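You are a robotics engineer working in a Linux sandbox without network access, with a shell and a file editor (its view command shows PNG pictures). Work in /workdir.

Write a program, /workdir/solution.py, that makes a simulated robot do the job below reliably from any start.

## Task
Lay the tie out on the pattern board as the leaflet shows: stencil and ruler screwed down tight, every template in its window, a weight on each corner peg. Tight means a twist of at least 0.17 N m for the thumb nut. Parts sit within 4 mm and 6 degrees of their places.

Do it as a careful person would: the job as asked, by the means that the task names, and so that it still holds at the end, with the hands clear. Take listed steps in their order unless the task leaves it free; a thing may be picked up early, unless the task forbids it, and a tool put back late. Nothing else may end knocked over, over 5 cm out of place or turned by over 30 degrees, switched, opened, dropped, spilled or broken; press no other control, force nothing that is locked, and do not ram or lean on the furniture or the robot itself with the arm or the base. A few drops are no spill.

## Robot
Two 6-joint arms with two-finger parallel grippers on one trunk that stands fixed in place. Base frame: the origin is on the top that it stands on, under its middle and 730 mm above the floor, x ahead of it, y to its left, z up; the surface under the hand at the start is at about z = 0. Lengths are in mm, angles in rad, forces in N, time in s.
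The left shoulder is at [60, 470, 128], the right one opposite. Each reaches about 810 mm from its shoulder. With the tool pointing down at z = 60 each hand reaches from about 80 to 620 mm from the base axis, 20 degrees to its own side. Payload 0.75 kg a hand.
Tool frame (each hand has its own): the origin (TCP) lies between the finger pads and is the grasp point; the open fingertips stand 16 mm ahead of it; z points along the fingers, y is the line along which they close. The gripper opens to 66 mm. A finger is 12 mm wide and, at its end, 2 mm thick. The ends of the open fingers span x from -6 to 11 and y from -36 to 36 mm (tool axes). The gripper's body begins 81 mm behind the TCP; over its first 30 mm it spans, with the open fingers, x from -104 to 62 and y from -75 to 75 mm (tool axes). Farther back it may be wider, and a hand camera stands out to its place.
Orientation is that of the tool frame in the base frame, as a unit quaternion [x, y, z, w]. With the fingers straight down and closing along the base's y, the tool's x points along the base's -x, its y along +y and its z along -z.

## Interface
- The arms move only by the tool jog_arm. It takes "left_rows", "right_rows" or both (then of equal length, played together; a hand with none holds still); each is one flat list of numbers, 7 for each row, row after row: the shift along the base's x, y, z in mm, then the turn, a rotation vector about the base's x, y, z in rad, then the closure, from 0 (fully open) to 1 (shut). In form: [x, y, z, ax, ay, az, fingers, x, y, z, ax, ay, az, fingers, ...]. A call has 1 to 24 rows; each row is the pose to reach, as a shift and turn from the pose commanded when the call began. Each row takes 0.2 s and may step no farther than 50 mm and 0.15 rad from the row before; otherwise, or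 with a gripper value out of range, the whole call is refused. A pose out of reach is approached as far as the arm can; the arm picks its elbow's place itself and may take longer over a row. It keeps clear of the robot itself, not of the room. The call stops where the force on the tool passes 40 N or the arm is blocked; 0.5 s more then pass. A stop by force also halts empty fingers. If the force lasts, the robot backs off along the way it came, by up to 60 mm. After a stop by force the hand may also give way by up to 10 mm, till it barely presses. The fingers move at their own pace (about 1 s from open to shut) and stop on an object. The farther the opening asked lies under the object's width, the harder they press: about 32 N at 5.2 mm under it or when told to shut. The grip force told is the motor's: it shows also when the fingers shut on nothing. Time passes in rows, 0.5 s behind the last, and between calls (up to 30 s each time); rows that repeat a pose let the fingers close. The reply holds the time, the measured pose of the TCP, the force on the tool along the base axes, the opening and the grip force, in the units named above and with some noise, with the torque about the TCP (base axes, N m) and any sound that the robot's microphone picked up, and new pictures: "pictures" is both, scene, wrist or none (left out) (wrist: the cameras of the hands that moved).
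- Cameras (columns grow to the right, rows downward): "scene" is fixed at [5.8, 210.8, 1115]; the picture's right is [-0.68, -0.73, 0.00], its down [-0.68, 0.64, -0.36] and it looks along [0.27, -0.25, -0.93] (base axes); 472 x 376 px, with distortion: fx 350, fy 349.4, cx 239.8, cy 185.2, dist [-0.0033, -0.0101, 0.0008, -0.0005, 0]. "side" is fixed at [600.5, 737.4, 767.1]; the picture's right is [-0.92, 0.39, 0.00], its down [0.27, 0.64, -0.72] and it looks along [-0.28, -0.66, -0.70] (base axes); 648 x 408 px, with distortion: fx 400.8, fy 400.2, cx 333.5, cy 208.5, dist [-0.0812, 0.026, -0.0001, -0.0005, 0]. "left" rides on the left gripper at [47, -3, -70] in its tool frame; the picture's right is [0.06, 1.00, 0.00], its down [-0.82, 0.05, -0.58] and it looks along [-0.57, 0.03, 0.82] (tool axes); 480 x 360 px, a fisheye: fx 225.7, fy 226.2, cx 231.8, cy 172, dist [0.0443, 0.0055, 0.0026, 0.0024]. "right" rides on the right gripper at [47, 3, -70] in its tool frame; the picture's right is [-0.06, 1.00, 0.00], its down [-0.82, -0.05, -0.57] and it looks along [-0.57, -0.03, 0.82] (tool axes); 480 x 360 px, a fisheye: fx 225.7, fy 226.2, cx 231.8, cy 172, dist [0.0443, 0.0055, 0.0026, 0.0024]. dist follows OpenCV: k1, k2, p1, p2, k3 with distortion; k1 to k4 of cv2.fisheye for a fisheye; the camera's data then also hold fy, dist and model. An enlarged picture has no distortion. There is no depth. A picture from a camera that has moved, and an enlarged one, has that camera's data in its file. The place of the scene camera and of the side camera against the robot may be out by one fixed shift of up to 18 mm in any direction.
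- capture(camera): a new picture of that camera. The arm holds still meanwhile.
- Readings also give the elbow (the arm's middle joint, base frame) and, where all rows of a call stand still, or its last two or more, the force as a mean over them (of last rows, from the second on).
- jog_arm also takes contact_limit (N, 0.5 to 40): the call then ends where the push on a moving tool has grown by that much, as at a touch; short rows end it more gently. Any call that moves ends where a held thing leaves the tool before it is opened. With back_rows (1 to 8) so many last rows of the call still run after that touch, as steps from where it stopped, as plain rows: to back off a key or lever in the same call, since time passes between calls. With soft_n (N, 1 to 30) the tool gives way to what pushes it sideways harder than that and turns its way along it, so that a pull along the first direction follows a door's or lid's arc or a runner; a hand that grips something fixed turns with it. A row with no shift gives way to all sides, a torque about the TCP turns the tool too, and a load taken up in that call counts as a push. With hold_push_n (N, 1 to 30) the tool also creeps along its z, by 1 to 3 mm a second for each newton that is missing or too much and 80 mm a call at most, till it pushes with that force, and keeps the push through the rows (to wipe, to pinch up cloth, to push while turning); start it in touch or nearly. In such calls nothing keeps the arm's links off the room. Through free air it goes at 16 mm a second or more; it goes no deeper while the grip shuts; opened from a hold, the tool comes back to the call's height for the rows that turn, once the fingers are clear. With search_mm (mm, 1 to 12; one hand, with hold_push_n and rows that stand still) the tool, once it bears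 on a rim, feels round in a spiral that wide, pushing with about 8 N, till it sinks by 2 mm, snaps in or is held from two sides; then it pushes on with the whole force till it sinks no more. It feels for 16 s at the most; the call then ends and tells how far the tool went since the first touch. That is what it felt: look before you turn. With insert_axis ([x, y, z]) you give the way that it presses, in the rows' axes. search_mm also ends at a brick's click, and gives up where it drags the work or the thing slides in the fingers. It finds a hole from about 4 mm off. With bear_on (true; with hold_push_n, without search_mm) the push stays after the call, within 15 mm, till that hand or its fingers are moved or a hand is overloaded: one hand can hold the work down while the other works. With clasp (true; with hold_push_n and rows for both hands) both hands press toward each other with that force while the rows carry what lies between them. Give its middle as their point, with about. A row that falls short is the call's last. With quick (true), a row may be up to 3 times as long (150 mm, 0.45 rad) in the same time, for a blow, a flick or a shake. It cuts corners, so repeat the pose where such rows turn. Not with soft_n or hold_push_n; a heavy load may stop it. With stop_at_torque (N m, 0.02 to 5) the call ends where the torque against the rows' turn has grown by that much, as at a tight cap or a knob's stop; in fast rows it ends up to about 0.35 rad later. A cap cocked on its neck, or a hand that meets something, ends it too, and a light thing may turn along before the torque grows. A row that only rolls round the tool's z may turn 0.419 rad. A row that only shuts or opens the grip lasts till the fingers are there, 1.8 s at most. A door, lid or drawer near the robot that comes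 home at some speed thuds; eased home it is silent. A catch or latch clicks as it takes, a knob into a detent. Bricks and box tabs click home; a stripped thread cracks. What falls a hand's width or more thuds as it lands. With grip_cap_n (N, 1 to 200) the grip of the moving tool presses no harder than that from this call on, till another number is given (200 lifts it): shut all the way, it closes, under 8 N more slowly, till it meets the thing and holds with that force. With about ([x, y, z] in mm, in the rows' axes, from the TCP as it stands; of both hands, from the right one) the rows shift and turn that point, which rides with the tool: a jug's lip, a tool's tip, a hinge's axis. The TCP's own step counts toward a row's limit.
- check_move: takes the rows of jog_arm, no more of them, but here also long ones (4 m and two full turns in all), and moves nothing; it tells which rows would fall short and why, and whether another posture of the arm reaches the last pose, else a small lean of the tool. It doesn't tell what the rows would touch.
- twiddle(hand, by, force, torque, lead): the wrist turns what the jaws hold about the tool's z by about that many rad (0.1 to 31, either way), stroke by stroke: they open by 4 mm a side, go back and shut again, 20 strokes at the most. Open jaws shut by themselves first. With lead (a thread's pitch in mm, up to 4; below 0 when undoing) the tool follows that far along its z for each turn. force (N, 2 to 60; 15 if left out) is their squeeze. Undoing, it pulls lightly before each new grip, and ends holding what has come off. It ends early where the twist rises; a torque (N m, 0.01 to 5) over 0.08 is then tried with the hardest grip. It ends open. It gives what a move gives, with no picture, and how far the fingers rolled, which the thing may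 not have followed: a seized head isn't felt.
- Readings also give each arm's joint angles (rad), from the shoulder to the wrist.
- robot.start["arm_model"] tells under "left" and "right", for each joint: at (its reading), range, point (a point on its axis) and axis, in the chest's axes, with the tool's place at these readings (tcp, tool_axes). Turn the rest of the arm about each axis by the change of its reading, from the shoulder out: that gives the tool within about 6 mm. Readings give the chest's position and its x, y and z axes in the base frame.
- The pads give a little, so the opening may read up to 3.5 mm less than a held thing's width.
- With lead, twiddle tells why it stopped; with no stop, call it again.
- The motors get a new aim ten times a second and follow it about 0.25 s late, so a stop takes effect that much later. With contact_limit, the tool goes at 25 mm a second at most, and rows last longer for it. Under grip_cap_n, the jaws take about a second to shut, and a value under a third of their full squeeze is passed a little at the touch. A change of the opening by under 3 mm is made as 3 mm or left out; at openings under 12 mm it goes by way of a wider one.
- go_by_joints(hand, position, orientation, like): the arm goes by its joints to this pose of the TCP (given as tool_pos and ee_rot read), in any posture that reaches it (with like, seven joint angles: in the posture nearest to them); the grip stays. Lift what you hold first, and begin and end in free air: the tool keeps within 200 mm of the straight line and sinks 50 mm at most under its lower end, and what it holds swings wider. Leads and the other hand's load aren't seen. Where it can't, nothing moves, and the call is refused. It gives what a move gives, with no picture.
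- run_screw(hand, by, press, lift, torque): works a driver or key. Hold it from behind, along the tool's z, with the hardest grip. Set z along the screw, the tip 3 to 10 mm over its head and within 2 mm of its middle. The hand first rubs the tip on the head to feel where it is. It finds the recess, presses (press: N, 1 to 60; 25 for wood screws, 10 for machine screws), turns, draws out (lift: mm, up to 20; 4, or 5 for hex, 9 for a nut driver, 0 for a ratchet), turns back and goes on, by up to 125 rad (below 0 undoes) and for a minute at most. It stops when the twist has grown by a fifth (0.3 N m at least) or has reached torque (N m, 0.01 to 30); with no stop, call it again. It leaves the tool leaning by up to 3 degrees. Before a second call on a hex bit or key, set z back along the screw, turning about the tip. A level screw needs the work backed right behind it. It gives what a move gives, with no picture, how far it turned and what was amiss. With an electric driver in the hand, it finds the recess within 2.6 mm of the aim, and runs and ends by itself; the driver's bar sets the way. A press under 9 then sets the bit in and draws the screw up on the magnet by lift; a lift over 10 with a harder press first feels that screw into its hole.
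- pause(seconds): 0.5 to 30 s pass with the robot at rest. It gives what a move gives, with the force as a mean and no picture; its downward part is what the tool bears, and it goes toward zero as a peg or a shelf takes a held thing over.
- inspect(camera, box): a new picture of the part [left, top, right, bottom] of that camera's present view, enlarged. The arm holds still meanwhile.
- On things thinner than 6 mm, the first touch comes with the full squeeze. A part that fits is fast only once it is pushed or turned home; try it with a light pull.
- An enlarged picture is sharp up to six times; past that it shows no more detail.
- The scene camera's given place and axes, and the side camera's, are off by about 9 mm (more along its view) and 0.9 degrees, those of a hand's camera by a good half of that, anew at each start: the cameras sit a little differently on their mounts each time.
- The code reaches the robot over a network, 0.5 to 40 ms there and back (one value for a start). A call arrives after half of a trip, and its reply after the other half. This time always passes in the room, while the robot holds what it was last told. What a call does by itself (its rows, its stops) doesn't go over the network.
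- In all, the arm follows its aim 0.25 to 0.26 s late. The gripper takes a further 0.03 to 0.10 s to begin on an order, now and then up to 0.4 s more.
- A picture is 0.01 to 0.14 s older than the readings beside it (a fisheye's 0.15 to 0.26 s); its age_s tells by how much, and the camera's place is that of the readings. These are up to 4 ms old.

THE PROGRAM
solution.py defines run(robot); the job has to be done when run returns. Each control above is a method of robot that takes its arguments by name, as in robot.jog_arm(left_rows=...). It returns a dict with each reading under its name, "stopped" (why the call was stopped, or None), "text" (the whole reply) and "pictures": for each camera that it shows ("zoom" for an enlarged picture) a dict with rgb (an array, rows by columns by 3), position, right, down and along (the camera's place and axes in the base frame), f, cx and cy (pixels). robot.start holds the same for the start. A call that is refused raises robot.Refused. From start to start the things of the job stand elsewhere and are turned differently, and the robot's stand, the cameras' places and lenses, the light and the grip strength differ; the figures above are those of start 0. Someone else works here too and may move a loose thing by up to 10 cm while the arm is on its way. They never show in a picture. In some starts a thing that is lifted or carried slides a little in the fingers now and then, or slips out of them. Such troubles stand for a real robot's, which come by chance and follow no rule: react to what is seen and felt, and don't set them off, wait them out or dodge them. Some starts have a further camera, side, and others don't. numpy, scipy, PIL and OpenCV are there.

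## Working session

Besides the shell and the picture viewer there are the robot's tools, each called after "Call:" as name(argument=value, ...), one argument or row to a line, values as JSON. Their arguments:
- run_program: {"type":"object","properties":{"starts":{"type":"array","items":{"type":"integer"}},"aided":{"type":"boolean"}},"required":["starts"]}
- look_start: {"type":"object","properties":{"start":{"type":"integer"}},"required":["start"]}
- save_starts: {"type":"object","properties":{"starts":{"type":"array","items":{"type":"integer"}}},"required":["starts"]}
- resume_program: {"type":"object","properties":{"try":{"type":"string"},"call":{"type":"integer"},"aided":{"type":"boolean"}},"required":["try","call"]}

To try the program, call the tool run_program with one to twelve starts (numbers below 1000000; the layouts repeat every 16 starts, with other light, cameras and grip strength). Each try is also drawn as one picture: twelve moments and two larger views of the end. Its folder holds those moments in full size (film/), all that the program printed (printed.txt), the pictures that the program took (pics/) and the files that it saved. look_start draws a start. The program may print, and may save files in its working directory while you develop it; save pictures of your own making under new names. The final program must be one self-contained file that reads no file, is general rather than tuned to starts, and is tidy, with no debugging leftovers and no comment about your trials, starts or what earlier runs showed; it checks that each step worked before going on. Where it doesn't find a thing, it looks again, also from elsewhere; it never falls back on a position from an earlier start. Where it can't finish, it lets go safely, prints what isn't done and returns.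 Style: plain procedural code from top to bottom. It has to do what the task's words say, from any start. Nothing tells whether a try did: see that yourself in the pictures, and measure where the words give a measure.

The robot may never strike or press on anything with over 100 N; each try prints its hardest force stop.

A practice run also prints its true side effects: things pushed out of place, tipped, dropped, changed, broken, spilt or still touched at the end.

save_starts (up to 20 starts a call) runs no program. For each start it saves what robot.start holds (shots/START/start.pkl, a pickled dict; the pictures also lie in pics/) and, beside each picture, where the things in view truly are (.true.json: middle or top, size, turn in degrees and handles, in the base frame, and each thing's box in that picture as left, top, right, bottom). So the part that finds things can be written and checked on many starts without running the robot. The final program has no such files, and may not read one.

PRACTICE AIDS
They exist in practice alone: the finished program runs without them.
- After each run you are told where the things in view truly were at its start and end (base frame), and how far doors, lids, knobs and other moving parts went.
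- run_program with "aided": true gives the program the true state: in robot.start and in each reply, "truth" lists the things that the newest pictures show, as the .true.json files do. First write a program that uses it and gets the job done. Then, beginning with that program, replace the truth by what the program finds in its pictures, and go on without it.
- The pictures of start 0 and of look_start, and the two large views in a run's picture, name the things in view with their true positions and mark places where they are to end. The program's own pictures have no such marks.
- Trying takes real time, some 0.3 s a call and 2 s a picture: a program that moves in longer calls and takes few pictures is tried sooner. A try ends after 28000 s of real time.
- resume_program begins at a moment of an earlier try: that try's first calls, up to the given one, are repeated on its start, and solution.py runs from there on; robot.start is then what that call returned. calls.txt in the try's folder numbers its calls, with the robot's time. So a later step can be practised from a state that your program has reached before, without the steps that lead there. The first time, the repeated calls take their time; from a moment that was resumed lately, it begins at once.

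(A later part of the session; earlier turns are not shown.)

```bash
cd /workdir; cat dev/p3_find.py; cat dev/p6_run.py; cat dev/z_log.py; cat dev/mk.sh; cat dev/st.py
```

```text
# ---------------------------------------------------------------- finding parts

def body(*solids, holes=()):
    return [(corners, 1) for corners in solids] + [(corners, 0) for corners in holes]


# Each kind of part as convex bodies and holes, its tint, and the area that it covers from above.
BODIES = {colour: body(raised(window - centroid(window), 0, 8), raised(rectangle(7, 5), 8, HANDLE_TOP))
          for colour, window in WINDOWS.items()}
BODIES.update(board=body(raised(rectangle(*BOARD_HALF), 0)), ruler=body(raised(rectangle(22.5, 120), 0, RULER_THICK)),
              stencil=body(raised(rectangle(88, 120), 0, STENCIL_THICK), holes=[raised(w, 3) for w in WINDOWS.values()]),
              nut=body(NUT_HEAD, NUT_COLLAR), weight=body(raised(circle(25), 0, WEIGHT_THICK), holes=[raised(circle(9), 4)]))
TINT_OF = {'board': 'pale', 'stencil': 'green', 'nut': 'brass'}
AREA_OF = {kind: sum((2 * full - 1) * ConvexHull(corners[:, :2]).volume for corners, full in pieces[:None if kind == 'stencil' else 1])
           for kind, pieces in BODIES.items()}
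RADIUS_OF = {kind: norm(pieces[0][0][:, :2], axis=1).max() for kind, pieces in BODIES.items()}
ROUND = ('nut', 'weight')
REST_TOP = 17.0
TABLE = ((10, -620), (570, 620))


def disc(radius):
    return cv2.getStructuringElement(cv2.MORPH_ELLIPSE, (2 * max(1, int(round(radius))) + 1,) * 2)


def rings(rgb, seen, cell):
    """Marks where a level map has edges that run round like a weight's rim and hole."""
    down, right = np.gradient(cv2.GaussianBlur(np.log(rgb[..., 1] + 20), (0, 0), 1.2 / cell))
    slope = (down + 1j * right) / cell
    way = seen * slope ** 2 / (np.abs(slope) ** 2 + 0.012 ** 2)
    steps = np.arange(-int(28 / cell), int(28 / cell) + 1) * cell
    out = steps[:, None] + 1j * steps + 1e-6
    band = np.exp(-(np.abs(out) - 25) ** 2 / 3) + np.exp(-(np.abs(out) - 9) ** 2 / 3)
    kernel = band / band.sum() * (out / np.abs(out)) ** 2
    score = sum(cv2.filter2D(part(way), -1, part(kernel)) for part in (np.real, np.imag))
    peaks = ((score > 0.45) & (score == cv2.dilate(score, disc(12 / cell)))).astype(np.uint8)
    return cv2.dilate(peaks, disc(25 / cell)) * 1.0 - cv2.dilate(peaks, disc(9 / cell))


def from_above(view, kind, middle, reach, cell):
    """A level map round a point: up to 1 where the picture has the part's tint, down to -1 where not, 0 where unseen."""
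    steps = np.arange(-int(reach / cell), int(reach / cell) + 1) * cell
    places = np.stack(np.meshgrid(middle[0] + steps, middle[1] + steps, middle[2], indexing='ij'), -1)[:, :, 0]
    points = carried(inv(view['eye']), places)
    pixels = project(view, points)
    seen = inside(view, pixels, 2) & (points[..., 2] > 0) & (unit(view['eye'][:3, 3] - places)[..., 2] > 0.6)
    for blocker in view['blockers']:
        seen[seen] = ~crossed(blocker, np.zeros(3), points[seen])
    rgb = sampled(view['image'], pixels)
    if kind == 'weight':
        like = rings(rgb, seen, cell)
    elif kind == 'ruler':
        green = np.log((rgb[..., 1] + 8) ** 2 / (rgb[..., 0] + 8) / (rgb[..., 2] + 8))
        stripe = (cv2.morphologyEx(green, cv2.MORPH_TOPHAT, disc(5 / cell)) > 0.13) & seen & (green > 0.16) & (rgb[..., 1] > rgb[..., 0])
        like = cv2.erode(cv2.dilate(stripe.astype(np.uint8), disc(16 / cell)), disc(9 / cell)) * 1.0
    else:
        like = likeness(rgb, TINT_OF.get(kind, kind))
    return ((2 * like - 1) * seen).astype(np.float32), places


def patches(view, kind, middle, reach):
    """The places round a point where the picture has a patch of the part's tint and about its size, nearest first."""
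    like, places = from_above(view, kind, middle, reach, 2.0)
    mask = (like > 0) & np.all((places[..., :2] > TABLE[0]) & (places[..., :2] < TABLE[1]), -1)
    mask = cv2.morphologyEx(mask.astype(np.uint8), cv2.MORPH_CLOSE, np.ones((3, 3)))
    mask = cv2.morphologyEx(mask, cv2.MORPH_OPEN, disc(2))
    _, _, stats, centres = cv2.connectedComponentsWithStats(mask)
    found = [places[0, 0] + [2 * row, 2 * column, 0] for (column, row), area in zip(centres[1:], stats[1:, 4])
             if min(0.35 * AREA_OF[kind], 4000) < 4 * area < 2.2 * AREA_OF[kind]]
    return sorted(found, key=lambda place: norm(place - middle))


def stances(kind, tilts):
    """The ways in which a part may lie at these tilts."""
    yaws = [0] if kind in ROUND else np.radians(np.arange(0, 360, 12 if kind in WINDOWS else 4))
    ways = np.radians(np.arange(0, 360, 15 if kind in ROUND else 45))
    return [turn(turn(EZ * way) @ EX * np.radians(tilt)) @ turn(EZ * yaw)
            for tilt in tilts for way in (ways if tilt % 180 else [0]) for yaw in yaws]


def likely_poses(view, kind, place, tilts):
    """The poses in which the part's silhouette covers the patch at this place best."""
    eye, size = view['eye'][:3, 3], RADIUS_OF[kind] + 12
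    cell = size / 36
    like, places = from_above(view, kind, place, 44 * cell + 0.6 * size, cell)
    scored = []
    for axes in stances(kind, tilts):
        pose = frame(place - axes @ EZ * 5 * (kind != 'board'), axes)
        mask = np.zeros((89, 89), np.uint8)
        for corners, full in BODIES[kind]:
            rays = carried(pose, corners) - eye
            cells = ((eye + rays * (place[2] - eye[2]) / rays[:, 2:] - place)[:, 1::-1] / cell + 44) * 8
            cv2.fillConvexPoly(mask, cv2.convexHull(cells.astype(np.int32)), full, shift=3)
        kernel = 2.0 * mask - cv2.dilate(mask, np.ones((9, 9)))
        _, score, _, (column, row) = cv2.minMaxLoc(cv2.matchTemplate(like, kernel.astype(np.float32), cv2.TM_CCORR))
        scored.append((score / np.abs(kernel).sum() + score * cell ** 2 / AREA_OF[kind],
                       frame(places[row + 44, column + 44] - place) @ pose))
    kept = []
    for _, pose in sorted(scored, key=lambda entry: -entry[0])[:40]:
        if all(norm(turn_of(pose @ inv(other))) > 0.45 for other in kept):
            kept.append(pose)
    return kept


def measured(view, kind, pose, shift, degrees, slack=None):
    """Fits a part that may be off by so much along and about the base's axes; its outline by the slack, if that is known."""
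    back = inv(view['eye'])
    shape = SHAPES['fallen nut' if kind == 'nut' and tilt_of(pose) > 0.3 else kind]
    spread = doubt(back @ frame(pose[:3, 3]), shift, degrees)
    if slack is None:
        found = search(view, shape, back @ pose, spread)
    else:
        found = fit(view, shape, back @ pose, spread, int(np.clip(slack * view['f'] / norm((back @ pose)[:3, 3]), 4, 40)))
    return dict(found, pose=view['eye'] @ found['pose'])


def likelier(plain, other):
    """One picture tells little of depth and tilt, so a fit in which they are free has to be clearly better."""
    return other if other['merit'] > 1.35 * plain['merit'] else plain


def best_of(fits):
    return max(fits, key=lambda found: found['merit'], default=NO_FIT)


def slid(view, kind, found, shift, degrees):
    """The ruler looks alike all along, and one end may be out of view, so its fit is tried anew along its length."""
    if kind != 'ruler' or found['share'] > 0.9:
        return found
    return best_of(measured(view, kind, found['pose'] @ flat(0, y, 0), (3, 3, shift), (degrees, degrees, 2), 4)
                   for y in range(-90, 91, 6))


def lowest(kind, pose):
    return min(carried(pose, corners)[:, 2].min() for corners, full in BODIES[kind])


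def recognise(view, kind, place, known=()):
    """The best fit of a part to the patch at this place, lying flat, tilted on what may be under it, or as last known."""
    def fits(tilts, count, levels, shift, degrees):
        for pose in likely_poses(view, kind, place, tilts)[:count]:
            ray = pose[:3, 3] - view['eye'][:3, 3]
            for level in levels:
                lying = frame(ray * (level - lowest(kind, pose)) / ray[2]) @ pose
                yield measured(view, kind, lying, (4, 4, shift), (degrees, degrees, 8), 3 + RADIUS_OF[kind] / 20)

    levels = [0, MAT_TOP] + [REST_TOP] * (kind in ('ruler', 'weight'))
    if place[2] > 26:
        levels = BOARD_TOP + np.array([0, 4, 9] + [13, 17] * (kind == 'nut'))
    level = slid(view, kind, best_of(fits([0], 2, levels, 0.5, 0.4)), 0.5, 0.4)
    others = [measured(view, kind, pose, (3, 3, 1.5), 5) for pose in known if tilt_of(pose) > 0.1]
    if kind != 'nut':
        others += fits([14, 30], 5, levels[:2], 4, 12) if RADIUS_OF[kind] < 100 else fits([0], 2, levels, 5, 4)
        return likelier(level, slid(view, kind, best_of(others), 2, 2))
    if level['share'] > 0.75:
        return level
    others += [found for tilts in ([43, 55], [90], [135, 180]) for found in fits(tilts, 12, levels, 0.7, 12)]
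    return max([level, *others], key=lambda found: found['share'])


# ---------------------------------------------------------------- the job

def work(job):
    """Does the leaflet's steps in their order, and stops at the first that can't be done."""
    while part := next((part for part in job.parts if not part.done), None):
        if part.tries == 0: checkpoint('p%d'%[p is part for p in job.parts].index(True),job)  # dev
        part.tries += 1
        if part.tries > 14:
            return
        advance(job, part)
        if all(part.done for part in job.parts):
            review(job)


def lay_out(job):
    for arm in job.arms:
        rest(arm)
    if not find_board(job):
        print('The pattern board was not found.')
        return
    for arm in job.arms:
        if not (calibrate(job, arm) or calibrate(job, arm)):
            print('The', arm.hand, 'arm could not be calibrated.')
            return
    survey(job, job.arms)
    work(job)


def withdraw(job, arm):
    """Puts down whatever the hand still holds, and takes it clear of the table."""
    try:
        if arm.held:
            put_back(job, arm)
    except Dropped:
        arm.held = None
    rise(arm, 130)
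    set_fingers(arm, WIDEST)
    rest(arm)


def run(robot):
    job = new_job(robot)
    try:
        lay_out(job)
    except robot.Refused as refusal:
        print('The robot refused a move:', refusal)
    for arm in sorted(job.arms, key=lambda arm: arm.side * arm.pose[1, 3]):
        withdraw(job, arm)
    missing = [part.kind + ' template' * (part.kind in WINDOWS) for part in job.parts if not part.done]
    print('Not in place: ' + ', '.join(missing) if missing else 'The tie is laid out.')


# ---- dev harness
import pickle as _pk, traceback as _tb
LOG=[]; TRUTH={}; TAG=['']
class Proxy:
    def __init__(s,robot):
        s._r=robot; s.Refused=robot.Refused; s.start=robot.start; s._rec('start',{},robot.start)
    def _rec(s,name,kw,r):
        q=dict(r); q['pictures']={c:dict(p,rgb=cv2.imencode('.png',p['rgb'],[cv2.IMWRITE_PNG_COMPRESSION,1])[1]) for c,p in (r.get('pictures') or {}).items()} if not type(s._r).__name__=='Replay' else {}
        LOG.append(dict(name=name,kw=kw,r=q,tag=TAG[0]))
        if r.get('truth'): TRUTH['now']=r['truth']
        if r.get('stopped') and 'as much as was asked' not in r['stopped']: print('  [%d] STOPPED'%(len(LOG)-1),r['stopped'][:150])
        for l in r['text'].split('\n'):
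            if name=='jog_arm' and ('reach' in l or 'short' in l or 'sound' in l or 'heard' in l): print('  [%d]'%(len(LOG)-1),l[:200])
    def __getattr__(s,name):
        def f(**kw):
            try: r=getattr(s._r,name)(**kw)
            except s._r.Refused as e:
                LOG.append(dict(name=name,kw=kw,r=None,tag=str(e))); print('REFUSED',name,e); raise
            s._rec(name,kw,r); return r
        return f
def dbg(*a):
    print('[%d]'%(len(LOG)-1),*[np.round(x,2) if isinstance(x,(np.ndarray,float)) else x for x in a])
def checkpoint(name,job):
    rs=[(o,o.robot) for o in job.arms+[job]]
    for o,r in rs: o.robot=None
    _pk.dump((len(LOG)-1+BASE[0],job),open('cp_%s.pkl'%name,'wb')); print('checkpoint',name,len(LOG)-1+BASE[0])
    for o,r in rs: o.robot=r
BASE=[0]
def restore(robot,path):
    import glob
    n,job=_pk.load(open(sorted(glob.glob('/workdir/runs/'+path+'.pkl'))[-1],'rb')); BASE[0]=n; job.robot=robot
    for a in job.arms:
        a.robot=robot; p=a.pose; note(a,robot.start); print('restored',a.hand,np.round(np.abs(p-a.pose).max(),2))
    return job
VIEWS=[]
_look=look
def look(arm,*a,**k):
    v=_look(arm,*a,**k); VIEWS.append(dict(i=len(LOG)-1,tag=TAG[0],hand=arm.hand,eye=v['eye'],mount=arm.mount,opening=arm.opening,white=arm.white,pose=arm.pose,fits=[])); v['log']=VIEWS[-1]; return v
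_fit=fit
def fit(view,shape,pose,*a,**k):
    f=_fit(view,shape,pose,*a,**k)
    if 'log' in view: view['log']['fits'].append(([n for n in SHAPES if SHAPES[n]['point'] is shape['point']],pose,f['pose'],f['share'],f['merit'],f['count'])); view['log']['blockers']=[dict(hulls=b['hulls'],plates=[(p[0],None,p[2]) for p in b['plates']]) for b in view['blockers']]
    return f
_run=run
def run(robot):
    np.set_printoptions(suppress=True,precision=2,linewidth=200)
    import sys; out=sys.stdout; sys.stdout=open('dbg.txt','w',buffering=1)
    try: _run(Proxy(robot))
    except Exception: print(_tb.format_exc())
    sys.stdout.close(); sys.stdout=out; print(open('dbg.txt').read().split('\n')[-2])
    if not type(robot).__name__=='Replay': _pk.dump(LOG,open('log.pkl','wb')); _pk.dump(VIEWS,open('views.pkl','wb'))

def truth_of(job,part):
    NAME={'red':'knot','blue':'upper','yellow':'middle','purple':'lower','orange':'tip','teal':'collar','pink':'collar'}
    g=(job.board@part.goal)[:3,3]
    t=sorted([t for t in TRUTH.get('now',[]) if NAME.get(part.kind,part.kind) in t['name']],key=lambda t:norm(np.array(t['centre'])-g))
    return 'TRUE z %.0f tilt %.0f'%(t[0]['centre'][2],t[0]['tilt']) if t else ''
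#!/bin/sh
# usage: mk.sh parts... ; builds solution.py with the dev harness
cd /workdir && cat "$@" dev/z_log.py > solution.py && python3 -c "import solution"
import sys,glob,re
for d in sorted(glob.glob('/workdir/runs/%s*'%sys.argv[1]),key=lambda s:int(s.split('start')[-1])):
    t=open(d+'/dbg.txt').read(); out=[]; cur=None
    for l in t.split('\n'):
        m=re.match(r'\[(\d+)\] (INSTALL|STAND UP|DROPPED|tap|locate|verify|stroke) (\S+)',l)
        if not m: continue
        if m[2]=='INSTALL': cur=[m[3][:3]+('>' if 'True' in l else ''),0]; out.append(cur)
        elif m[2]=='tap': cur[1]+=1
        elif m[2] in('STAND UP','DROPPED'): out.append([m[2][:5],0])
    print(d.split('/')[-1],' '.join(a+(str(b) if b else '') for a,b in out),'| strokes',t.count('] stroke'),'|',t.strip().split('\n')[-1][:60])
```

```bash
cd /workdir; cat dev/p4_handle.py
```

```text
# ---------------------------------------------------------------- the job and the search for its parts

LOOKOUTS = ((300, 250, 0.0), (440, 250, 0.0), (140, 250, 0.0), (300, 40, -1.0), (420, 430, 1.0), (270, 470, 2.4), (170, 100, 1.5))
BOARD_LOOKOUTS = ((290, 60, -1.0), (330, 150, 0.0), (250, 20, -2.4))


def new_job(robot):
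    def part(kind, x, y, z):
        return SimpleNamespace(kind=kind, goal=flat(x, y, z), seat=flat(x, y, z), pose=None, done=False, tries=0)

    parts = [part('stencil', 0, 0, 0), part('ruler', STUDS[0][0], 0, STENCIL_THICK)]
    parts += [part('nut', *at, NUT_SEAT) for at in STUDS]
    parts += [part(colour, *centroid(WINDOWS[colour]), 0) for colour in ('blue', 'red', 'orange', 'purple', 'yellow', 'teal', 'pink')]
    parts += [part('weight', *at, 0) for at in PEGS]
    return SimpleNamespace(robot=robot, arms=[new_arm(robot, hand) for hand in ('left', 'right')], parts=parts, board=None, board_lost=False,
                           errors=np.zeros(30), spread=np.diag(np.r_[BOARD_DOUBT, ARM_DOUBT, ARM_DOUBT] ** 2),
                           sightings=[], failed=[], random=np.random.default_rng(0))


def above(pose, height):
    return frame(EZ * height) @ pose


def on_board(job, points, margin=0.0):
    return np.all(np.abs(carried(inv(job.board), points)[..., :2]) - margin < BOARD_HALF, -1)


def rise(arm, level):
    if arm.pose[2, 3] < level - 4:
        move(arm, above(arm.pose, level - arm.pose[2, 3]), 15)


def arm_beside(job, pose):
    return job.arms[int(pose[1, 3] < 0)]


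def make_way(job, arm):
    for other in job.arms:
        if other is not arm and other.side * other.pose[1, 3] < 400:
            rise(other, 130)
            rest(other)


def lookouts(job, arms, stands):
    """Gives each arm with what its camera sees from one stand after another."""
    for arm in arms:
        make_way(job, arm)
        rise(arm, 130)
        for x, y, yaw in np.array(stands) + job.random.uniform(-1, 1, (len(stands), 3)) * (12, 12, 0.2):
            move(arm, pointing(x, arm.side * y, 230, arm.side * yaw))
            set_fingers(arm, WIDEST)
            yield arm, look(arm)


def board_in(view):
    fits = [measured(view, 'board', pose, 15, (1, 1, 5), 15) for place in patches(view, 'board', np.array([400, 0, BOARD_TOP]), 400)
            for pose in likely_poses(view, 'board', place, [0])[:2]]
    best = best_of(fits)
    dbg('board in',best['share'],best['count'],best['merit'])
    return flat(*best['pose'][:2, 3], BOARD_TOP, yaw_of(best['pose'])) if best['count'] > 60 else None


def find_board(job):
    picture = job.robot.capture(camera='scene')['pictures']['scene']
    job.board = board_in(dict(prepared(picture, white_of(picture['rgb'])), eye=read_pose(picture)))
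    views = lookouts(job, job.arms, LOOKOUTS[:4])
    while job.board is None and (outlook := next(views, None)):
        job.board = board_in(outlook[1])
    job.first_board = job.board
    return job.board is not None


def convincing(found):
    return found['share'] > 0.52 and found['count'] > 40 and found['merit'] > 0.2


def close_up(arm, kind, place, margin):
    return look(arm) if RADIUS_OF[kind] > 100 else look(arm, place, RADIUS_OF[kind] + margin)


def levelled(kind, pose):
    """The pose of a round part, spun about its axis so that its y is level; the ruler's, so that it needs no half turn."""
    if kind == 'ruler':
        return pose @ flat(0, 0, 0, np.pi * (pose[0, 0] < 0))
    return pose @ flat(0, 0, 0, np.arctan2(pose[2, 1], pose[2, 0])) if kind in ROUND else pose


def behind(view, shape, pose):
    """The view with one more shape that may hide what is looked for."""
    return dict(view, blockers=view['blockers'] + [placed(shape, inv(view['eye']) @ pose)])


def assembly(job):
    """The board with the parts that are done, as one shape."""
    pieces = [(part.kind, placed(SHAPES[part.kind], part.seat)) for part in job.parts if part.done]
    return joined(SHAPES['board'], *[blind(shape) if kind in ROUND else only(shape, slice(None, None, 5 if kind in WINDOWS else 1))
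                                     for kind, shape in pieces])


def move_board(job, pose):
    job.board = flat(*pose[:2, 3], BOARD_TOP, yaw_of(pose))
    for part in job.parts:
        if part.done:
            part.pose = job.board @ part.seat


def follow_board(job, view, near):
    """The board lies loose, so it is sighted anew wherever the hand works on it. Gives its pose as seen, or None."""
    shape, back = assembly(job), inv(view['eye'])
    pivot = back @ frame(near[:3, 3])
    best = fit(view, shape, back @ job.board, doubt(pivot, (2, 2, 0.8), (0.25, 0.25, 0.7)))
    for shift, degrees, below in ((6, 2.5, 0.7), (25, 6, 0.6)):
        if best['share'] < below:
            found = search(view, shape, back @ job.board, doubt(pivot, (shift, shift, 0.8), (0.25, 0.25, degrees)))
            best = found if found['count'] > 1.1 * best['count'] else best
    board = view['eye'] @ best['pose']
    dbg('sighted',best['share'],best['count'],(board@inv(job.board)@near-near)[:3,3],np.degrees(turn_of(inv(job.board)@board)))
    job.board_lost = best['share'] < (0.5 if norm((board @ inv(job.board) @ near - near)[:2, 3]) < 5 else 0.65)
    if job.board_lost:
        return None
    if best['count'] < 40:
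        return job.board
    move_board(job, board)
    return board


def regain_board(job):
    """Looks all round the board's last place for it."""
    shape, views = assembly(job), lookouts(job, job.arms, BOARD_LOOKOUTS)
    while job.board_lost and (outlook := next(views, None)):
        view = outlook[1]
        poses = [inv(view['eye']) @ frame((x, y, 0)) @ job.board for x, y in product((0, -65, 65), repeat=2)]
        best = best_of(search(view, shape, pose, doubt(pose, (25, 25, 0.8), (0.25, 0.25, 9))) for pose in poses)
        dbg('regain',best['share'],best['count'],best['merit'],(view['eye']@best['pose'])[:3,3],np.degrees(yaw_of(view['eye']@best['pose'])))
        if best['share'] > 0.62 and best['count'] > 100:
            move_board(job, view['eye'] @ best['pose'])
            job.board_lost = False


def spot(job, arm, view):
    """Looks closely at each patch that has the tint of a missing part and isn't a known one."""
    eye = view['eye'][:3, 3]
    for kind in sorted({part.kind for part in job.parts if part.pose is None}):
        kin = [part for part in job.parts if part.kind == kind]
        for place in patches(view, kind, np.r_[eye[:2], 14.0], 330):
            if on_board(job, place):
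                place = eye + (place - eye) * (eye[2] - BOARD_TOP - 14) / (eye[2] - place[2])
            missing = [part for part in kin if part.pose is None]
            if missing and all(norm((place - part.pose[:3, 3])[:2]) > 20 for part in kin if part.pose is not None):
                close = view if RADIUS_OF[kind] > 100 else close_up(arm, kind, place, 20)
                found = recognise(behind(close, assembly(job), job.board), kind, place)
                dbg('spot',kind,place,found['share'],found['count'],found['merit'],np.degrees(tilt_of(found['pose'])),found['pose'][:3,3])
                missing[0].pose = levelled(kind, found['pose']) if convincing(found) else None


def survey(job, arms):
    """Looks for the parts whose places aren't known, from ever more stands."""
    for stands in (LOOKOUTS[:3], LOOKOUTS[3:]):
        views = lookouts(job, arms, stands)
        while any(part.pose is None for part in job.parts) and (outlook := next(views, None)):
            spot(job, *outlook)


def seek(job, arm, part):
    """Looks for a part that was last known under the hand: from right above first, then from elsewhere."""
    part.pose = None
    for level in (130, 210):
        if part.pose is None and posture(arm, above(arm.pose, level - arm.pose[2, 3])) is not None:
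            rise(arm, level)
            set_fingers(arm, WIDEST)
            view = look(arm)
            if on_board(job, arm.pose[:3, 3]):
                follow_board(job, view, arm.pose)
            spot(job, arm, view)
    survey(job, sorted(job.arms, key=lambda other: other is not arm))


# ---------------------------------------------------------------- choosing grips

HAND = np.array([(x, y, z) for x in np.linspace(-104, 62, 6) for y in np.linspace(-75, 75, 5) for z in (-81, -170)] + [(70, 0, -60)])
QUARTERS, TWELFTHS = np.arange(4) * np.pi / 2, np.arange(12) * np.pi / 6


def nearness(job, points, but=None):
    """How near each point is to the nearest known part, seen from above."""
    return np.min([norm((points - part.pose[:3, 3])[:, :2], axis=1) - RADIUS_OF[part.kind]
                   for part in job.parts if part.pose is not None and part is not but] + [np.full(len(points), 999)], 0)


def room(job, arm, pose):
    """How far the hand and what it holds stay from what is on the table, the arm's foot, the trunk and the leaflet."""
    points = carried(pose, HAND)
    gap = (points[:, 2] - np.where(on_board(job, points, 20), 56, np.where(nearness(job, points) < 20, 40, 18))).min()
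    if arm.held:
        points = np.vstack([points, carried(pose @ arm.hold, BODIES[arm.held.kind][0][0])])
    x, y, z = carried(inv(job.board), points).T
    return min(gap, norm((points - arm.shoulder)[:, :2], axis=1).min() - 85, norm(points[:, :2], axis=1).min() - 55,
               np.maximum(140 + 0.5 * z - x, np.abs(y) - 220).min())


def strain(job, arm, pose):
    """How awkward a pose is for an arm; infinite where it can't be taken."""
    gap = room(job, arm, pose)
    angles = posture(arm, pose) if gap > 0 else None
    if angles is None:
        return np.inf
    stretch = norm(carried(pose, WRIST) - arm.shoulder)
    return (max(0, (stretch - 555) / 30, (230 - stretch) / 50) ** 2 + max(0, 1 - gap / 30) + (angles[5] / 2.4) ** 4
            + (tilt_of(pose @ DOWN) / 0.35) ** 2)


def grips(kind, tilt=0.0):
    """The poses of the tool in the part's axes in which the part can be held, each with the width between the pads."""
    def grip(x, y, z, yaw, lean=0.0, depth=5.0):
        return pointing(x, y, z, yaw) @ frame(axes=turn(EY * lean)) @ frame((-PAD_X, 0, depth - TIP))

    leans = (0, 0.2, -0.2, 0.38, -0.38)
    if kind in WINDOWS:
        return [(grip(0, 0, 15.5, yaw, lean, 5 - 4 * abs(lean)), width) for yaw, width in zip(QUARTERS, (10, 14) * 2) for lean in leans]
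    if kind == 'stencil':
        return [(grip(*STENCIL_HANDLE, 13, yaw, lean, 5 - 4 * abs(lean)), 32) for yaw in QUARTERS[::2] for lean in leans]
    if kind == 'ruler':
        return [(grip(0, 0, 3, yaw), 45) for yaw in QUARTERS[1::2]]
    if kind == 'weight':
        return [(grip(0, 0, 4.5, yaw), 50) for yaw in TWELFTHS]
    if tilt < 0.3:
        return [(grip(0, 0, 9, yaw, lean), NUT_WIDTH) for yaw in TWELFTHS for lean in leans]
    return [(frame(EZ * 10, turn(EY * (tilt - lean))) @ grip(0, 0, 0, yaw, depth=4), NUT_WIDTH)
            for yaw in QUARTERS[::2] for lean in (0.65, 0.55, 0.45, 0.3, 0.15, 0, -0.2, -0.4)]


def cheapest(options):
    return min(options, key=lambda option: option[0], default=(np.inf, None, None, None))


def easiest(job, arm, kind, pose, grip):
    """The least strain with which an arm can put a part there in this grip, and the part's pose for it."""
    options = [flat(*pose[:3, 3], yaw) @ frame(axes=pose[:3, :3]) for yaw in (TWELFTHS if kind in ROUND else [0])]
    return cheapest((strain(job, arm, option @ grip), option) for option in options)


def taking(job, arm, part, pose, grip, width):
    """How awkward it is to take a part in a grip, neighbours beside the fingers and failed tries counted in."""
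    tool = pose @ grip
    fingers = carried(tool, [(PAD_X, side * (width / 2 + 12), TIP) for side in (-1, 1)])
    crowding = np.clip(1 - nearness(job, fingers, part).min() / 12, 0, 2) * (part.kind in ROUND)
    repeats = sum(norm((tool - failed)[:3, 3]) < 15 and abs(tool[:3, 1] @ failed[:3, 1]) > 0.8 for failed in job.failed)
    return strain(job, arm, tool) / 2 + crowding + 0.7 * repeats


def best_grip(job, arms, part, pose, goal):
    """The cost, arm, grip and width with which a part is best brought from one pose to another."""
    options, endings = [], {}
    for arm in arms:
        for number, (grip, width) in enumerate(grips(part.kind)):
            key = (arm.hand, round(grip[2, 0], 2) if part.kind in ROUND else number)
            if key not in endings:
                endings[key] = easiest(job, arm, part.kind, goal, grip)[0]
            if endings[key] < np.inf:
                options.append((endings[key] + taking(job, arm, part, pose, grip, width), arm, grip, width))
    return cheapest(options)


def free_spot(job, part, spots):
    """The first of these places that has room for a part, or else the roomiest."""
    gaps = np.minimum(nearness(job, np.array(spots, float), part), RADIUS_OF[part.kind] + 30)
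    return spots[gaps.argmax()]


# ---------------------------------------------------------------- picking up and setting down

CLEAR = 64.0  # the height at which things pass over everything on the table


def travel(job, arm, pose):
    """Goes to a pose over the top of everything on the table, by a way that leaves room."""
    def lifted(pose):
        low = lowest(arm.held.kind, pose @ arm.hold) if arm.held else pose[2, 3] - TIP - 10
        return above(pose, max(0, CLEAR - low))

    if norm((pose - arm.pose)[:2, 3]) > 12 or max(miss(arm, pose)[2:]) > 10:
        rise(arm, lifted(arm.pose)[2, 3])
        fix_command(arm)
        end = lifted(pose)
        if min(room(job, arm, chain(arm, angles + arm.offsets)[0]) for angles in route(arm, end, 30)) < 0:
            hub = (330, arm.side * 250, max(arm.pose[2, 3], end[2, 3]))
            move(arm, frame(hub, arm.pose[:3, :3]))
            move(arm, frame(hub, end[:3, :3]))
        move(arm, end)
    if miss(arm, pose)[1] > 4:
        move(arm, pose, 15)


def measure_hold(arm):
    """Sees how the held part sits in the hand. It may have slid along the pads or swung between them since it was taken."""
    kind, back = arm.held.kind, inv(arm.mount)
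    view = close_up(arm, kind, carried(arm.pose @ arm.hold, EZ * 5), 8)
    pads, taken, swing = back @ frame((PAD_X, 0, TIP - 5)), back @ arm.first_hold, min(0.12, 5 / RADIUS_OF[kind])
    shape = SHAPES['fallen nut' if kind == 'nut' and tilt_of(arm.hold @ DOWN) > 0.3 else kind]
    spread, scored = doubt(pads, (1.5, 0.7, 2.5), (0.7, 3, 0.7)), []
    for x, z, pitch in product((0, -3, 3), (0, 2.5, 5, 8), (0, -swing, swing)):
        found = fit(view, shape, taken, spread, 8, pads @ frame((x, 0, z), turn(EY * pitch)) @ inv(pads) @ taken)
        slip = twist_of(found['pose'] @ inv(taken))
        scored.append((0.008 * slip @ inv(spread) @ slip - found['merit'], found))
    found = cheapest(scored)[1]
    tw=twist_of(inv(pads)@found['pose']@inv(taken)@pads); dbg('hold',found['share'],found['count'],found['merit'],tw[:3],np.degrees(tw[3:]))  # dev
    if found['share'] > 0.4:
        arm.hold = arm.mount @ found['pose']


def locate(job, arm, part):
    """Measures a part from close by. Tells whether it still lies about as it did; if it is gone, it is sought."""
    before = part.pose
    place = carried(before, EZ * (10 if part.kind == 'nut' else 5))
    found = recognise(behind(close_up(arm, part.kind, place, 15), assembly(job), job.board), part.kind, place, [before])
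    dbg('locate',part.kind,found['share'],found['count'],found['merit'],found['pose'][:3,3],(found['pose']-before)[:3,3],np.degrees(tilt_of(found['pose'])))
    if not convincing(found):
        seek(job, arm, part)
        return False
    poses = [levelled(part.kind, found['pose']) @ flat(0, 0, 0, spin) for spin in (TWELFTHS if part.kind in ROUND else [0])]
    change, part.pose = cheapest((norm(turn_of(pose @ inv(before))), pose) for pose in poses)
    if change > 0.45:
        part.pose = poses[0]
    return change <= 0.45


def pick(job, arm, part, grip, width):
    """Takes a part in a grip and lifts it. Tells whether the hand has it."""
    make_way(job, arm)
    travel(job, arm, above(part.pose @ grip, 55))
    set_fingers(arm, width + 18, grip_cap_n=200)
    if not locate(job, arm, part) or strain(job, arm, part.pose @ grip) == np.inf:
        return False
    tool = part.pose @ grip
    settle(arm, tool @ frame(-EZ * 20), (2, 3, 2, 2.5), 4)
    move(arm, tool, 7, contact_limit=6)
    settle(arm, tool, (1.5, 1.2, 1.5, 1.5), 6)
    dbg('at grip',miss(arm,tool))
    if max(miss(arm, tool)[:2]) < 3.5:
        set_fingers(arm, 0)
    dbg('closed',arm.opening,miss(arm,tool))
    if not -3 < arm.opening - width < 2:
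        job.failed.append(tool)
        set_fingers(arm, width + 18)
        move(arm, arm.pose @ frame(-EZ * 25), 8)
        return False
    left_over = twist_of(inv(arm.pose) @ tool) * [1, 0, 1, 0, 1, 0]
    arm.held, arm.hold = part, screw(left_over) @ inv(grip)
    arm.first_hold = arm.hold
    move(arm, above(arm.pose, 25), 8)
    return True


def ease(arm):
    """Takes the push off whatever the tool bears on."""
    jog(arm, [arm.angles - SHOULDER * play(arm) / 2] * 2)


def let_go(arm, spare):
    ease(arm)
    arm.held.pose, arm.held = levelled(arm.held.kind, arm.pose @ arm.hold), None
    set_fingers(arm, arm.opening + spare)
    move(arm, arm.pose @ frame(-EZ * 22), 7)


def set_down(job, arm, pose):
    travel(job, arm, above(pose @ inv(arm.hold), 14))
    measure_hold(arm)
    tool = pose @ inv(arm.hold)
    settle(arm, above(tool, 6), (2, 2, 3, 2), 2)
    move(arm, above(tool, -2), 4, contact_limit=4)
    dbg('set down',(arm.pose@arm.hold-pose)[:3,3])
    let_go(arm, 14)
```

```bash
cd /workdir; cat dev/p5_fit.py
```

```text
# ---------------------------------------------------------------- fitting parts

ENTRY = dict({colour: 6.0 for colour in WINDOWS}, stencil=STUD_HIGH, ruler=STUD_HIGH - STENCIL_THICK,
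             nut=STUD_HIGH - NUT_SEAT, weight=PEG_HIGH)
CHAIN = ('red', 'blue', 'yellow', 'purple', 'orange')
SHOVE = {'blue': 0.0, 'orange': -1.5, 'purple': -2.3}  # along the tie, to leave room for the pieces to come
NUT_ROOM = 38.0
RELAYS = [(140, 0, 0), (130, 70, 0), (130, -70, 0), (100, 0, 0)]
ROLL, TIGHT = 2.7, 0.18  # half of a stroke's turn; the least twist to ask for, in N m


def lever(arm):
    return norm((arm.pose[:3, 3] - arm.shoulder)[:2])


def offset(arm, goal):
    return (arm.pose @ arm.hold - goal)[:3, 3]


def press(arm, goal, level, stray):
    """Lowers the held part by the shoulder alone, which disturbs its place least, to this level over its goal.

    Ends early where the part bears on something or strays so far that it would miss.
    """
    aim = arm.angles + SHOULDER * play(arm)
    for _ in range(9):
        aim = aim + SHOULDER * 3 / lever(arm)
        reply = jog(arm, [aim])
        x, y, z = offset(arm, goal)
        dbg('    press',offset(arm,goal),reply[arm.hand+'_ft_force'])
        if z < level or z > 4.5 and np.hypot(x, y) > stray or reply['stopped'] or reply[arm.hand + '_ft_force'][2] > 3.8:
            break


def slide_down(arm, goal, level):
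    """Lowers a part that has caught on its studs or peg, in stages. Tells whether it followed."""
    aside = offset(arm, goal)[:2]
    for height in [*np.arange(offset(arm, goal)[2] - 6, level + 2, -7), level]:
        move(arm, frame([*aside, height]) @ goal @ inv(arm.hold), 4)
        dbg('down',height,offset(arm,goal))
        if offset(arm, goal)[2] > max(height, 2) + 4:
            return False
    return True


def target(job, part):
    """A part's goal on the board; for a piece of the tie, midway between its neighbours as they lie."""
    shifts = [(other.seat - other.goal)[1, 3] for other in job.parts if other.done and other.kind in CHAIN and part.kind in CHAIN
              and abs(CHAIN.index(other.kind) - CHAIN.index(part.kind)) == 1]
    return frame(EY * sum(shifts) / 2) @ part.goal


def sight_board(job, arm, goal):
    """Sights the board past the held part."""
    return follow_board(job, behind(look(arm), SHAPES[arm.held.kind], arm.pose @ arm.hold), goal)


def insert(job, arm, part):
    """Brings the held part over its place and taps till it sinks in, then lets go. Tells whether it did."""
    entry, inlay = ENTRY[part.kind], part.kind in WINDOWS
    seat = inv(job.board) @ easiest(job, arm, part.kind, job.board @ target(job, part), inv(arm.hold))[1]
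    within = (1.5, 1.5, 4, 1.5) if part.kind == 'weight' else (0.6, 1.3, 4 if part.kind == 'nut' else 0.4, 1.2)
    travel(job, arm, above(job.board @ seat @ inv(arm.hold), CLEAR - BOARD_TOP - seat[2, 3]))
    measure_hold(arm)
    if sight_board(job, arm, job.board @ seat) is None:
        return False
    travel(job, arm, above(job.board @ seat @ inv(arm.hold), entry + 12))
    for tap in range(9):
        measure_hold(arm)
        board = sight_board(job, arm, job.board @ seat)
        if board is None or norm(offset(arm, board @ seat)[:2]) > 12:
            return False
        goal = board @ seat
        aside = frame(np.r_[job.random.normal(size=2) * 0.5 * (tap > 2), entry])
        angles = solved(arm, aside @ goal @ inv(arm.hold), arm.angles + arm.offsets)
        start = chain(arm, angles - SHOULDER * (4.5 if inlay else 2.5) / lever(arm))[0]
        n=len(LOG)  # dev
        move(arm, start, 6)
        settle(arm, start, within)
        dbg('tap',tap,len(LOG)-n,offset(arm,goal),np.degrees(turn_of(inv(goal)@arm.pose@arm.hold)))
        if miss(arm, start)[0] > 5:
            return False
        press(arm, goal, 0.5 if inlay else entry - 3.5, 2.2 if inlay else 4)
        depth = offset(arm, goal)[2]
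        if depth < min(1.5 + 0.25 * tap, 2.8) if inlay else depth < entry - 2.5 and slide_down(arm, goal, 6 if part.kind == 'nut' else -2):
            break
        move(arm, above(arm.pose, entry + 4.5 - offset(arm, goal)[2]), 6)
    else:
        return False
    if part.kind in SHOVE:
        move(arm, frame(offset(arm, board @ frame(EY * SHOVE[part.kind]) @ part.goal) * [-1, -1, 0]) @ arm.pose)
        dbg('shoved',(inv(board@part.goal)@arm.pose@arm.hold)[:3,3])
    let_go(arm, 6 if part.kind == 'ruler' else 10)
    return True


def roll(arm, to, step, **options):
    """Turns the last joint alone, so that the tool stays in its place."""
    count = int(abs(to - arm.aim[5]) / step) + 1
    return jog(arm, [np.r_[arm.aim[:5], angle] for angle in np.linspace(arm.aim[5], to, count + 1)[1:]], **options)


def sight_nut(job, arm, part):
    """Measures a nut on its stud; the board is taken to have gone along with it. Tells whether it was made out."""
    view = look(arm, carried(part.pose, EZ * NUT_HIGH), 22)
    for shift, slack in ((1.5, 3), (4, None)):
        found = measured(view, 'nut', part.pose, (shift, shift, 1.5), (0.1, 0.1, 9), slack)
        dbg('  nut',found['share'],(found['pose']-job.board@part.goal)[:3,3],[(t['centre'],t['yaw'],t['tilt']) for t in TRUTH.get('now',[]) if t['name']=='thumb nut' and norm((t['centre']-part.pose[:3,3])[:2])<30])
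        if found['share'] > 0.5:
            part.pose = flat(*found['pose'][:3, 3])
            move_board(job, frame((part.pose - job.board @ part.goal)[:3, 3]) @ job.board)
            return True
    return False


def grip_nut(arm, part, level, force):
    """Centres the tool on a nut on its stud and shuts the fingers. Gives the tool's pose there."""
    tool = pointing(*part.pose[:2, 3], level, yaw_of(arm.pose @ DOWN))
    if miss(arm, tool)[0] > 4:
        rise(arm, level + 25)
        move(arm, above(tool, 25))
    if miss(arm, tool)[1] > 9:
        move(arm, tool, 6)
    n=len(LOG)  # dev
    settle(arm, tool, (1.0, 1.5, 9, 1.2))
    set_fingers(arm, 0, grip_cap_n=force)
    dbg('  shut',len(LOG)-n,arm.opening,(arm.pose-tool)[:3,3],miss(arm,tool)[3])
    return tool


def screw_down(job, arm, part):
    """Runs a nut down its stud stroke by stroke, then tightens it with the hardest grip. Tells whether it is tight."""
    seat = (job.board @ part.goal)[2, 3]
    level, part.pose = seat + 3.5 + TIP, flat(*part.pose[:3, 3])
    astray, seated, hard_strokes, confirmed, unseen = True, False, 0, 0, 0
    make_way(job, arm)
    for _ in range(28):
        start = ROLL - 0.8 * ((hard_strokes + unseen) % 4) * (seated or unseen > 0)
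        if confirmed == 2 or unseen == 3:
            break
        set_fingers(arm, NUT_ROOM)
        if astray or arm.adrift and not seated:
            rise(arm, level + 30)
            travel(job, arm, pointing(*part.pose[:2, 3], level + 30, bearing(arm, part.pose[:3, 3]) + start))
            fix_command(arm)
        roll(arm, start, 0.4)
        unseen = 0 if sight_nut(job, arm, part) else unseen + 1
        tool = None if unseen else grip_nut(arm, part, level, 200 if seated else 21)
        astray = unseen > 0 or abs(arm.opening - NUT_WIDTH) > 2.5
        if astray:
            continue
        if seated:
            reply = roll(arm, arm.aim[5] - 0.4, 0.03, stop_at_torque=max(TIGHT, 0.24 - 0.012 * hard_strokes))
        else:
            reply = roll(arm, -ROLL, 0.4 if part.pose[2, 3] > seat + 1.7 else 0.14, stop_at_torque=0.1)
        dbg('stroke',seated,(arm.pose-tool)[:3,3],miss(arm,tool)[3],arm.angles[5],arm.opening,reply[arm.hand+'_grasp_force'],reply[arm.hand+'_wrist_torque'][2],(reply['stopped'] or '')[:50],reply.get('sound') or '')
        twisted, astray = 'torque' in (reply['stopped'] or ''), miss(arm, tool)[0] > 3.5
        hard_strokes, confirmed = hard_strokes + seated, confirmed + (seated and twisted)
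        seated = twisted or seated and (confirmed > 0 or reply[arm.hand + '_wrist_torque'][2] > 0.08)
    set_fingers(arm, NUT_ROOM)
    rise(arm, level + 25)
    if unseen:
        seek(job, arm, part)
    return confirmed == 2


def in_place(job, arm, part):
    """Tells whether the hand's camera sees the part lie in its place, and notes how."""
    view, goal = look(arm), job.board @ part.goal
    close = view if RADIUS_OF[part.kind] > 100 else close_up(arm, part.kind, carried(goal, EZ * 5), 12)
    board = follow_board(job, behind(view, SHAPES[part.kind], goal), goal)
    if board is None:
        return False
    close, goal = behind(close, assembly(job), board), board @ part.goal
    seated = measured(close, part.kind, goal, (1.2, 1.2, 0.3), (0.3, 0.3, 1), 3)
    found = likelier(seated, measured(close, part.kind, goal, 2, 4))
    off = inv(goal) @ found['pose']
    dbg('verify',part.kind,found is seated,seated['merit'],found['share'],found['count'],found['merit'],off[:3,3],np.degrees(turn_of(off)),truth_of(job,part))
    if found['share'] < 0.52 or norm(off[:3, 3]) > 3.2 or tilt_of(off) > 0.05:
        return False
    if part.kind in WINDOWS:
        part.seat = part.goal @ flat(*off[:2, 3], 0, yaw_of(off))
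    return True


def check_stands(job, arm, goal):
    """Up to three poses from which an arm can look at a place on the board."""
    way = bearing(arm, goal[:3, 3])
    stands = [pointing(*(goal[:3, 3] - turn(EZ * way) @ EX * back)[:2], 110, way + spin)
              for back in (25, 50, 75) for spin in (0, 1.4, -1.4)]
    return [stand for stand in stands if strain(job, arm, stand) < np.inf][:3]


def verify(job, arm, part):
    """Checks a part's place from where the hand is, and if that fails with the nearer arm from other sides."""
    make_way(job, arm)
    rise(arm, 105)
    part.done = False
    part.done = norm((arm.pose - job.board @ part.goal)[:2, 3]) < 65 and in_place(job, arm, part)
    regain_board(job)
    arm = arm if part.done else arm_beside(job, job.board @ part.goal)
    for stand in check_stands(job, arm, job.board @ part.goal):
        if not part.done:
            make_way(job, arm)
            travel(job, arm, stand)
            set_fingers(arm, WIDEST)
            part.done = in_place(job, arm, part)
    if part.done:
        part.pose = job.board @ part.seat
    else:
        seek(job, arm, part)


def stand_up(job, part):
    """Takes a fallen nut with the hand leaning one way, and sets it down with the hand leaning the other way."""
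    tilt = tilt_of(part.pose)
    cost, arm, grip, width = cheapest((taking(job, arm, part, part.pose, grip, width) + 8 * max(0.6, tilt_of(grip @ DOWN)), arm, grip, width)
                                      for arm in job.arms for grip, width in grips('nut', tilt))
    dbg('STAND UP',arm.hand,cost,np.degrees(tilt),np.degrees(tilt_of(part.pose@grip@DOWN)))
    if cost < np.inf and pick(job, arm, part, grip, width):
        place = free_spot(job, part, [carried(job.board, (x, arm.side * y, MAT_TOP - BOARD_TOP)) for x, y in ((0, 290), (-50, 340), (60, 260))])
        left = max(0, tilt_of(grip @ DOWN) - 0.68)
        pose = frame(place, turn(-EY * left))
        set_down(job, arm, easiest(job, arm, 'nut', above(pose, MAT_TOP - lowest('nut', pose)), inv(arm.hold))[1])
        seek(job, arm, part)


def put_back(job, arm):
    """Sets the held part down where it came from, or beside the board if it came from there."""
    part = arm.held
    pose = part.pose
    if pose[2, 3] > BOARD_TOP - 3 and RADIUS_OF[part.kind] < 100:
        pose = flat(*free_spot(job, part, RELAYS), yaw_of(pose))
    set_down(job, arm, pose)


def bring(job, part):
    """One step toward a part's place: stands it up, hands it over by way of the table, fits it or screws it down."""
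    goal = job.board @ part.goal
    if part.kind == 'nut' and norm((part.pose - goal)[:2, 3]) < 11 and tilt_of(part.pose) < 0.5:
        arm, part.pose = arm_beside(job, goal), frame((*goal[:2, 3], part.pose[2, 3]))
        if screw_down(job, arm, part):
            verify(job, arm, part)
        return
    if part.kind == 'nut' and tilt_of(part.pose) > 0.3:
        stand_up(job, part)
        return
    takers = [arm_beside(job, goal)] if part.kind == 'nut' else job.arms
    plan, relay = best_grip(job, takers, part, part.pose, goal), None
    if plan[0] > 3:
        place = free_spot(job, part, RELAYS)
        stops = [flat(*place, yaw) for yaw in np.arange(1 if part.kind in ROUND else 8) * np.pi / 4]
        firsts = [best_grip(job, job.arms, part, part.pose, stop) for stop in stops]
        cost, first, stop = cheapest((first[0] + best_grip(job, takers, part, stop, goal)[0], first, stop)
                                     for first, stop in zip(firsts, stops))
        if cost < plan[0] - 0.5:
            plan, relay = first, stop
    cost, arm, grip, width = plan
    dbg('INSTALL',part.kind,arm and arm.hand,cost,relay is not None,width,arm and np.degrees(tilt_of(grip@DOWN)))
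    if cost == np.inf:
        part.pose = None
    elif pick(job, arm, part, grip, width):
        if relay is not None:
            set_down(job, arm, easiest(job, arm, part.kind, relay, inv(arm.hold))[1])
            return
        if not insert(job, arm, part):
            job.failed.append(part.pose @ grip)
            put_back(job, arm)
        elif part.kind != 'nut':
            verify(job, arm, part)
        for other in job.parts:
            if other.done and other is not part and {part.kind, other.kind} <= set(WINDOWS) and norm(other.goal - part.goal) < 50:
                verify(job, arm, other)


def advance(job, part):
    """Takes the nearest part of the right kind one step toward this place."""
    regain_board(job)
    if job.board_lost:
        return
    kin = [other for other in job.parts if other.kind == part.kind and not other.done]
    if all(other.pose is None for other in kin):
        survey(job, job.arms)
        return
    nearest = cheapest((norm((other.pose - job.board @ part.goal)[:3, 3]), other) for other in kin if other.pose is not None)[1]
    part.pose, nearest.pose = nearest.pose, part.pose
    try:
        bring(job, part)
    except Dropped:
        arm = next(arm for arm in job.arms if arm.held)
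        dbg('DROPPED',part.kind,arm.pose[:3,3])
        arm.held = None
        seek(job, arm, part)


def review(job):
    """Looks once more at every part that lies loose on the board."""
    for arm in job.arms:
        for part in job.parts[4:]:
            if arm is arm_beside(job, job.board @ part.goal):
                verify(job, arm, part)
```

```bash
cd /workdir; ls runs | tail -5; grep -h '] verify' runs/028*/dbg.txt | awk '{k=$3; c=$7; if(!(k in m)||c<m[k])m[k]=c; n[k]++; s[k]+=c} END{for(k in m) print k, "min",m[k],"mean",s[k]/n[k],"n",n[k]}'; grep -h '] verify' runs/028*/dbg.txt | awk '$7<60' | head -20; cat dev/ed.py
```

```text
028_start25
028_start26
028_start27
029_start23
030_start23
orange min 88 mean 141.125 n 40
weight min 60 mean 78.4135 n 104
purple min 73 mean 128.432 n 37
nut min 67 mean 72.375 n 24
red min 81 mean 114.54 n 50
yellow min 104 mean 140.857 n 28
ruler min 325 mean 345.25 n 12
pink min 71 mean 105.692 n 26
stencil min 230 mean 254.25 n 12
teal min 85 mean 119 n 26
blue min 53 mean 105.04 n 50
[634] verify blue True 0.37 0.92 53 0.37 [0.3  0.45 0.23] [ 0.3  -0.19 -0.27] 
def sub(path,a,b):
    s=open(path).read(); assert s.count(a)==1,(path,a,s.count(a)); open(path,'w').write(s.replace(a,b))
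def fn(path,name,new):
    import re
    s=open(path).read(); m=re.search(r'^def %s\(.*?(?=^\S|\Z)'%name,s[:],re.S|re.M)
    start=s.index('def %s('%name) if s.startswith('def %s('%name) else s.index('\ndef %s('%name)+1
    m=re.compile(r'\n\n\n(?=\S)|\n*\Z').search(s,start)
    open(path,'w').write(s[:start]+new.strip('\n')+s[m.start():] if new else s[:start]+s[m.end():])
P1,P2,P3,P4,P5,P6=['/workdir/dev/%s.py'%p for p in ('p1_vision','p2_arm','p3_find','p4_handle','p5_fit','p6_run')]
```

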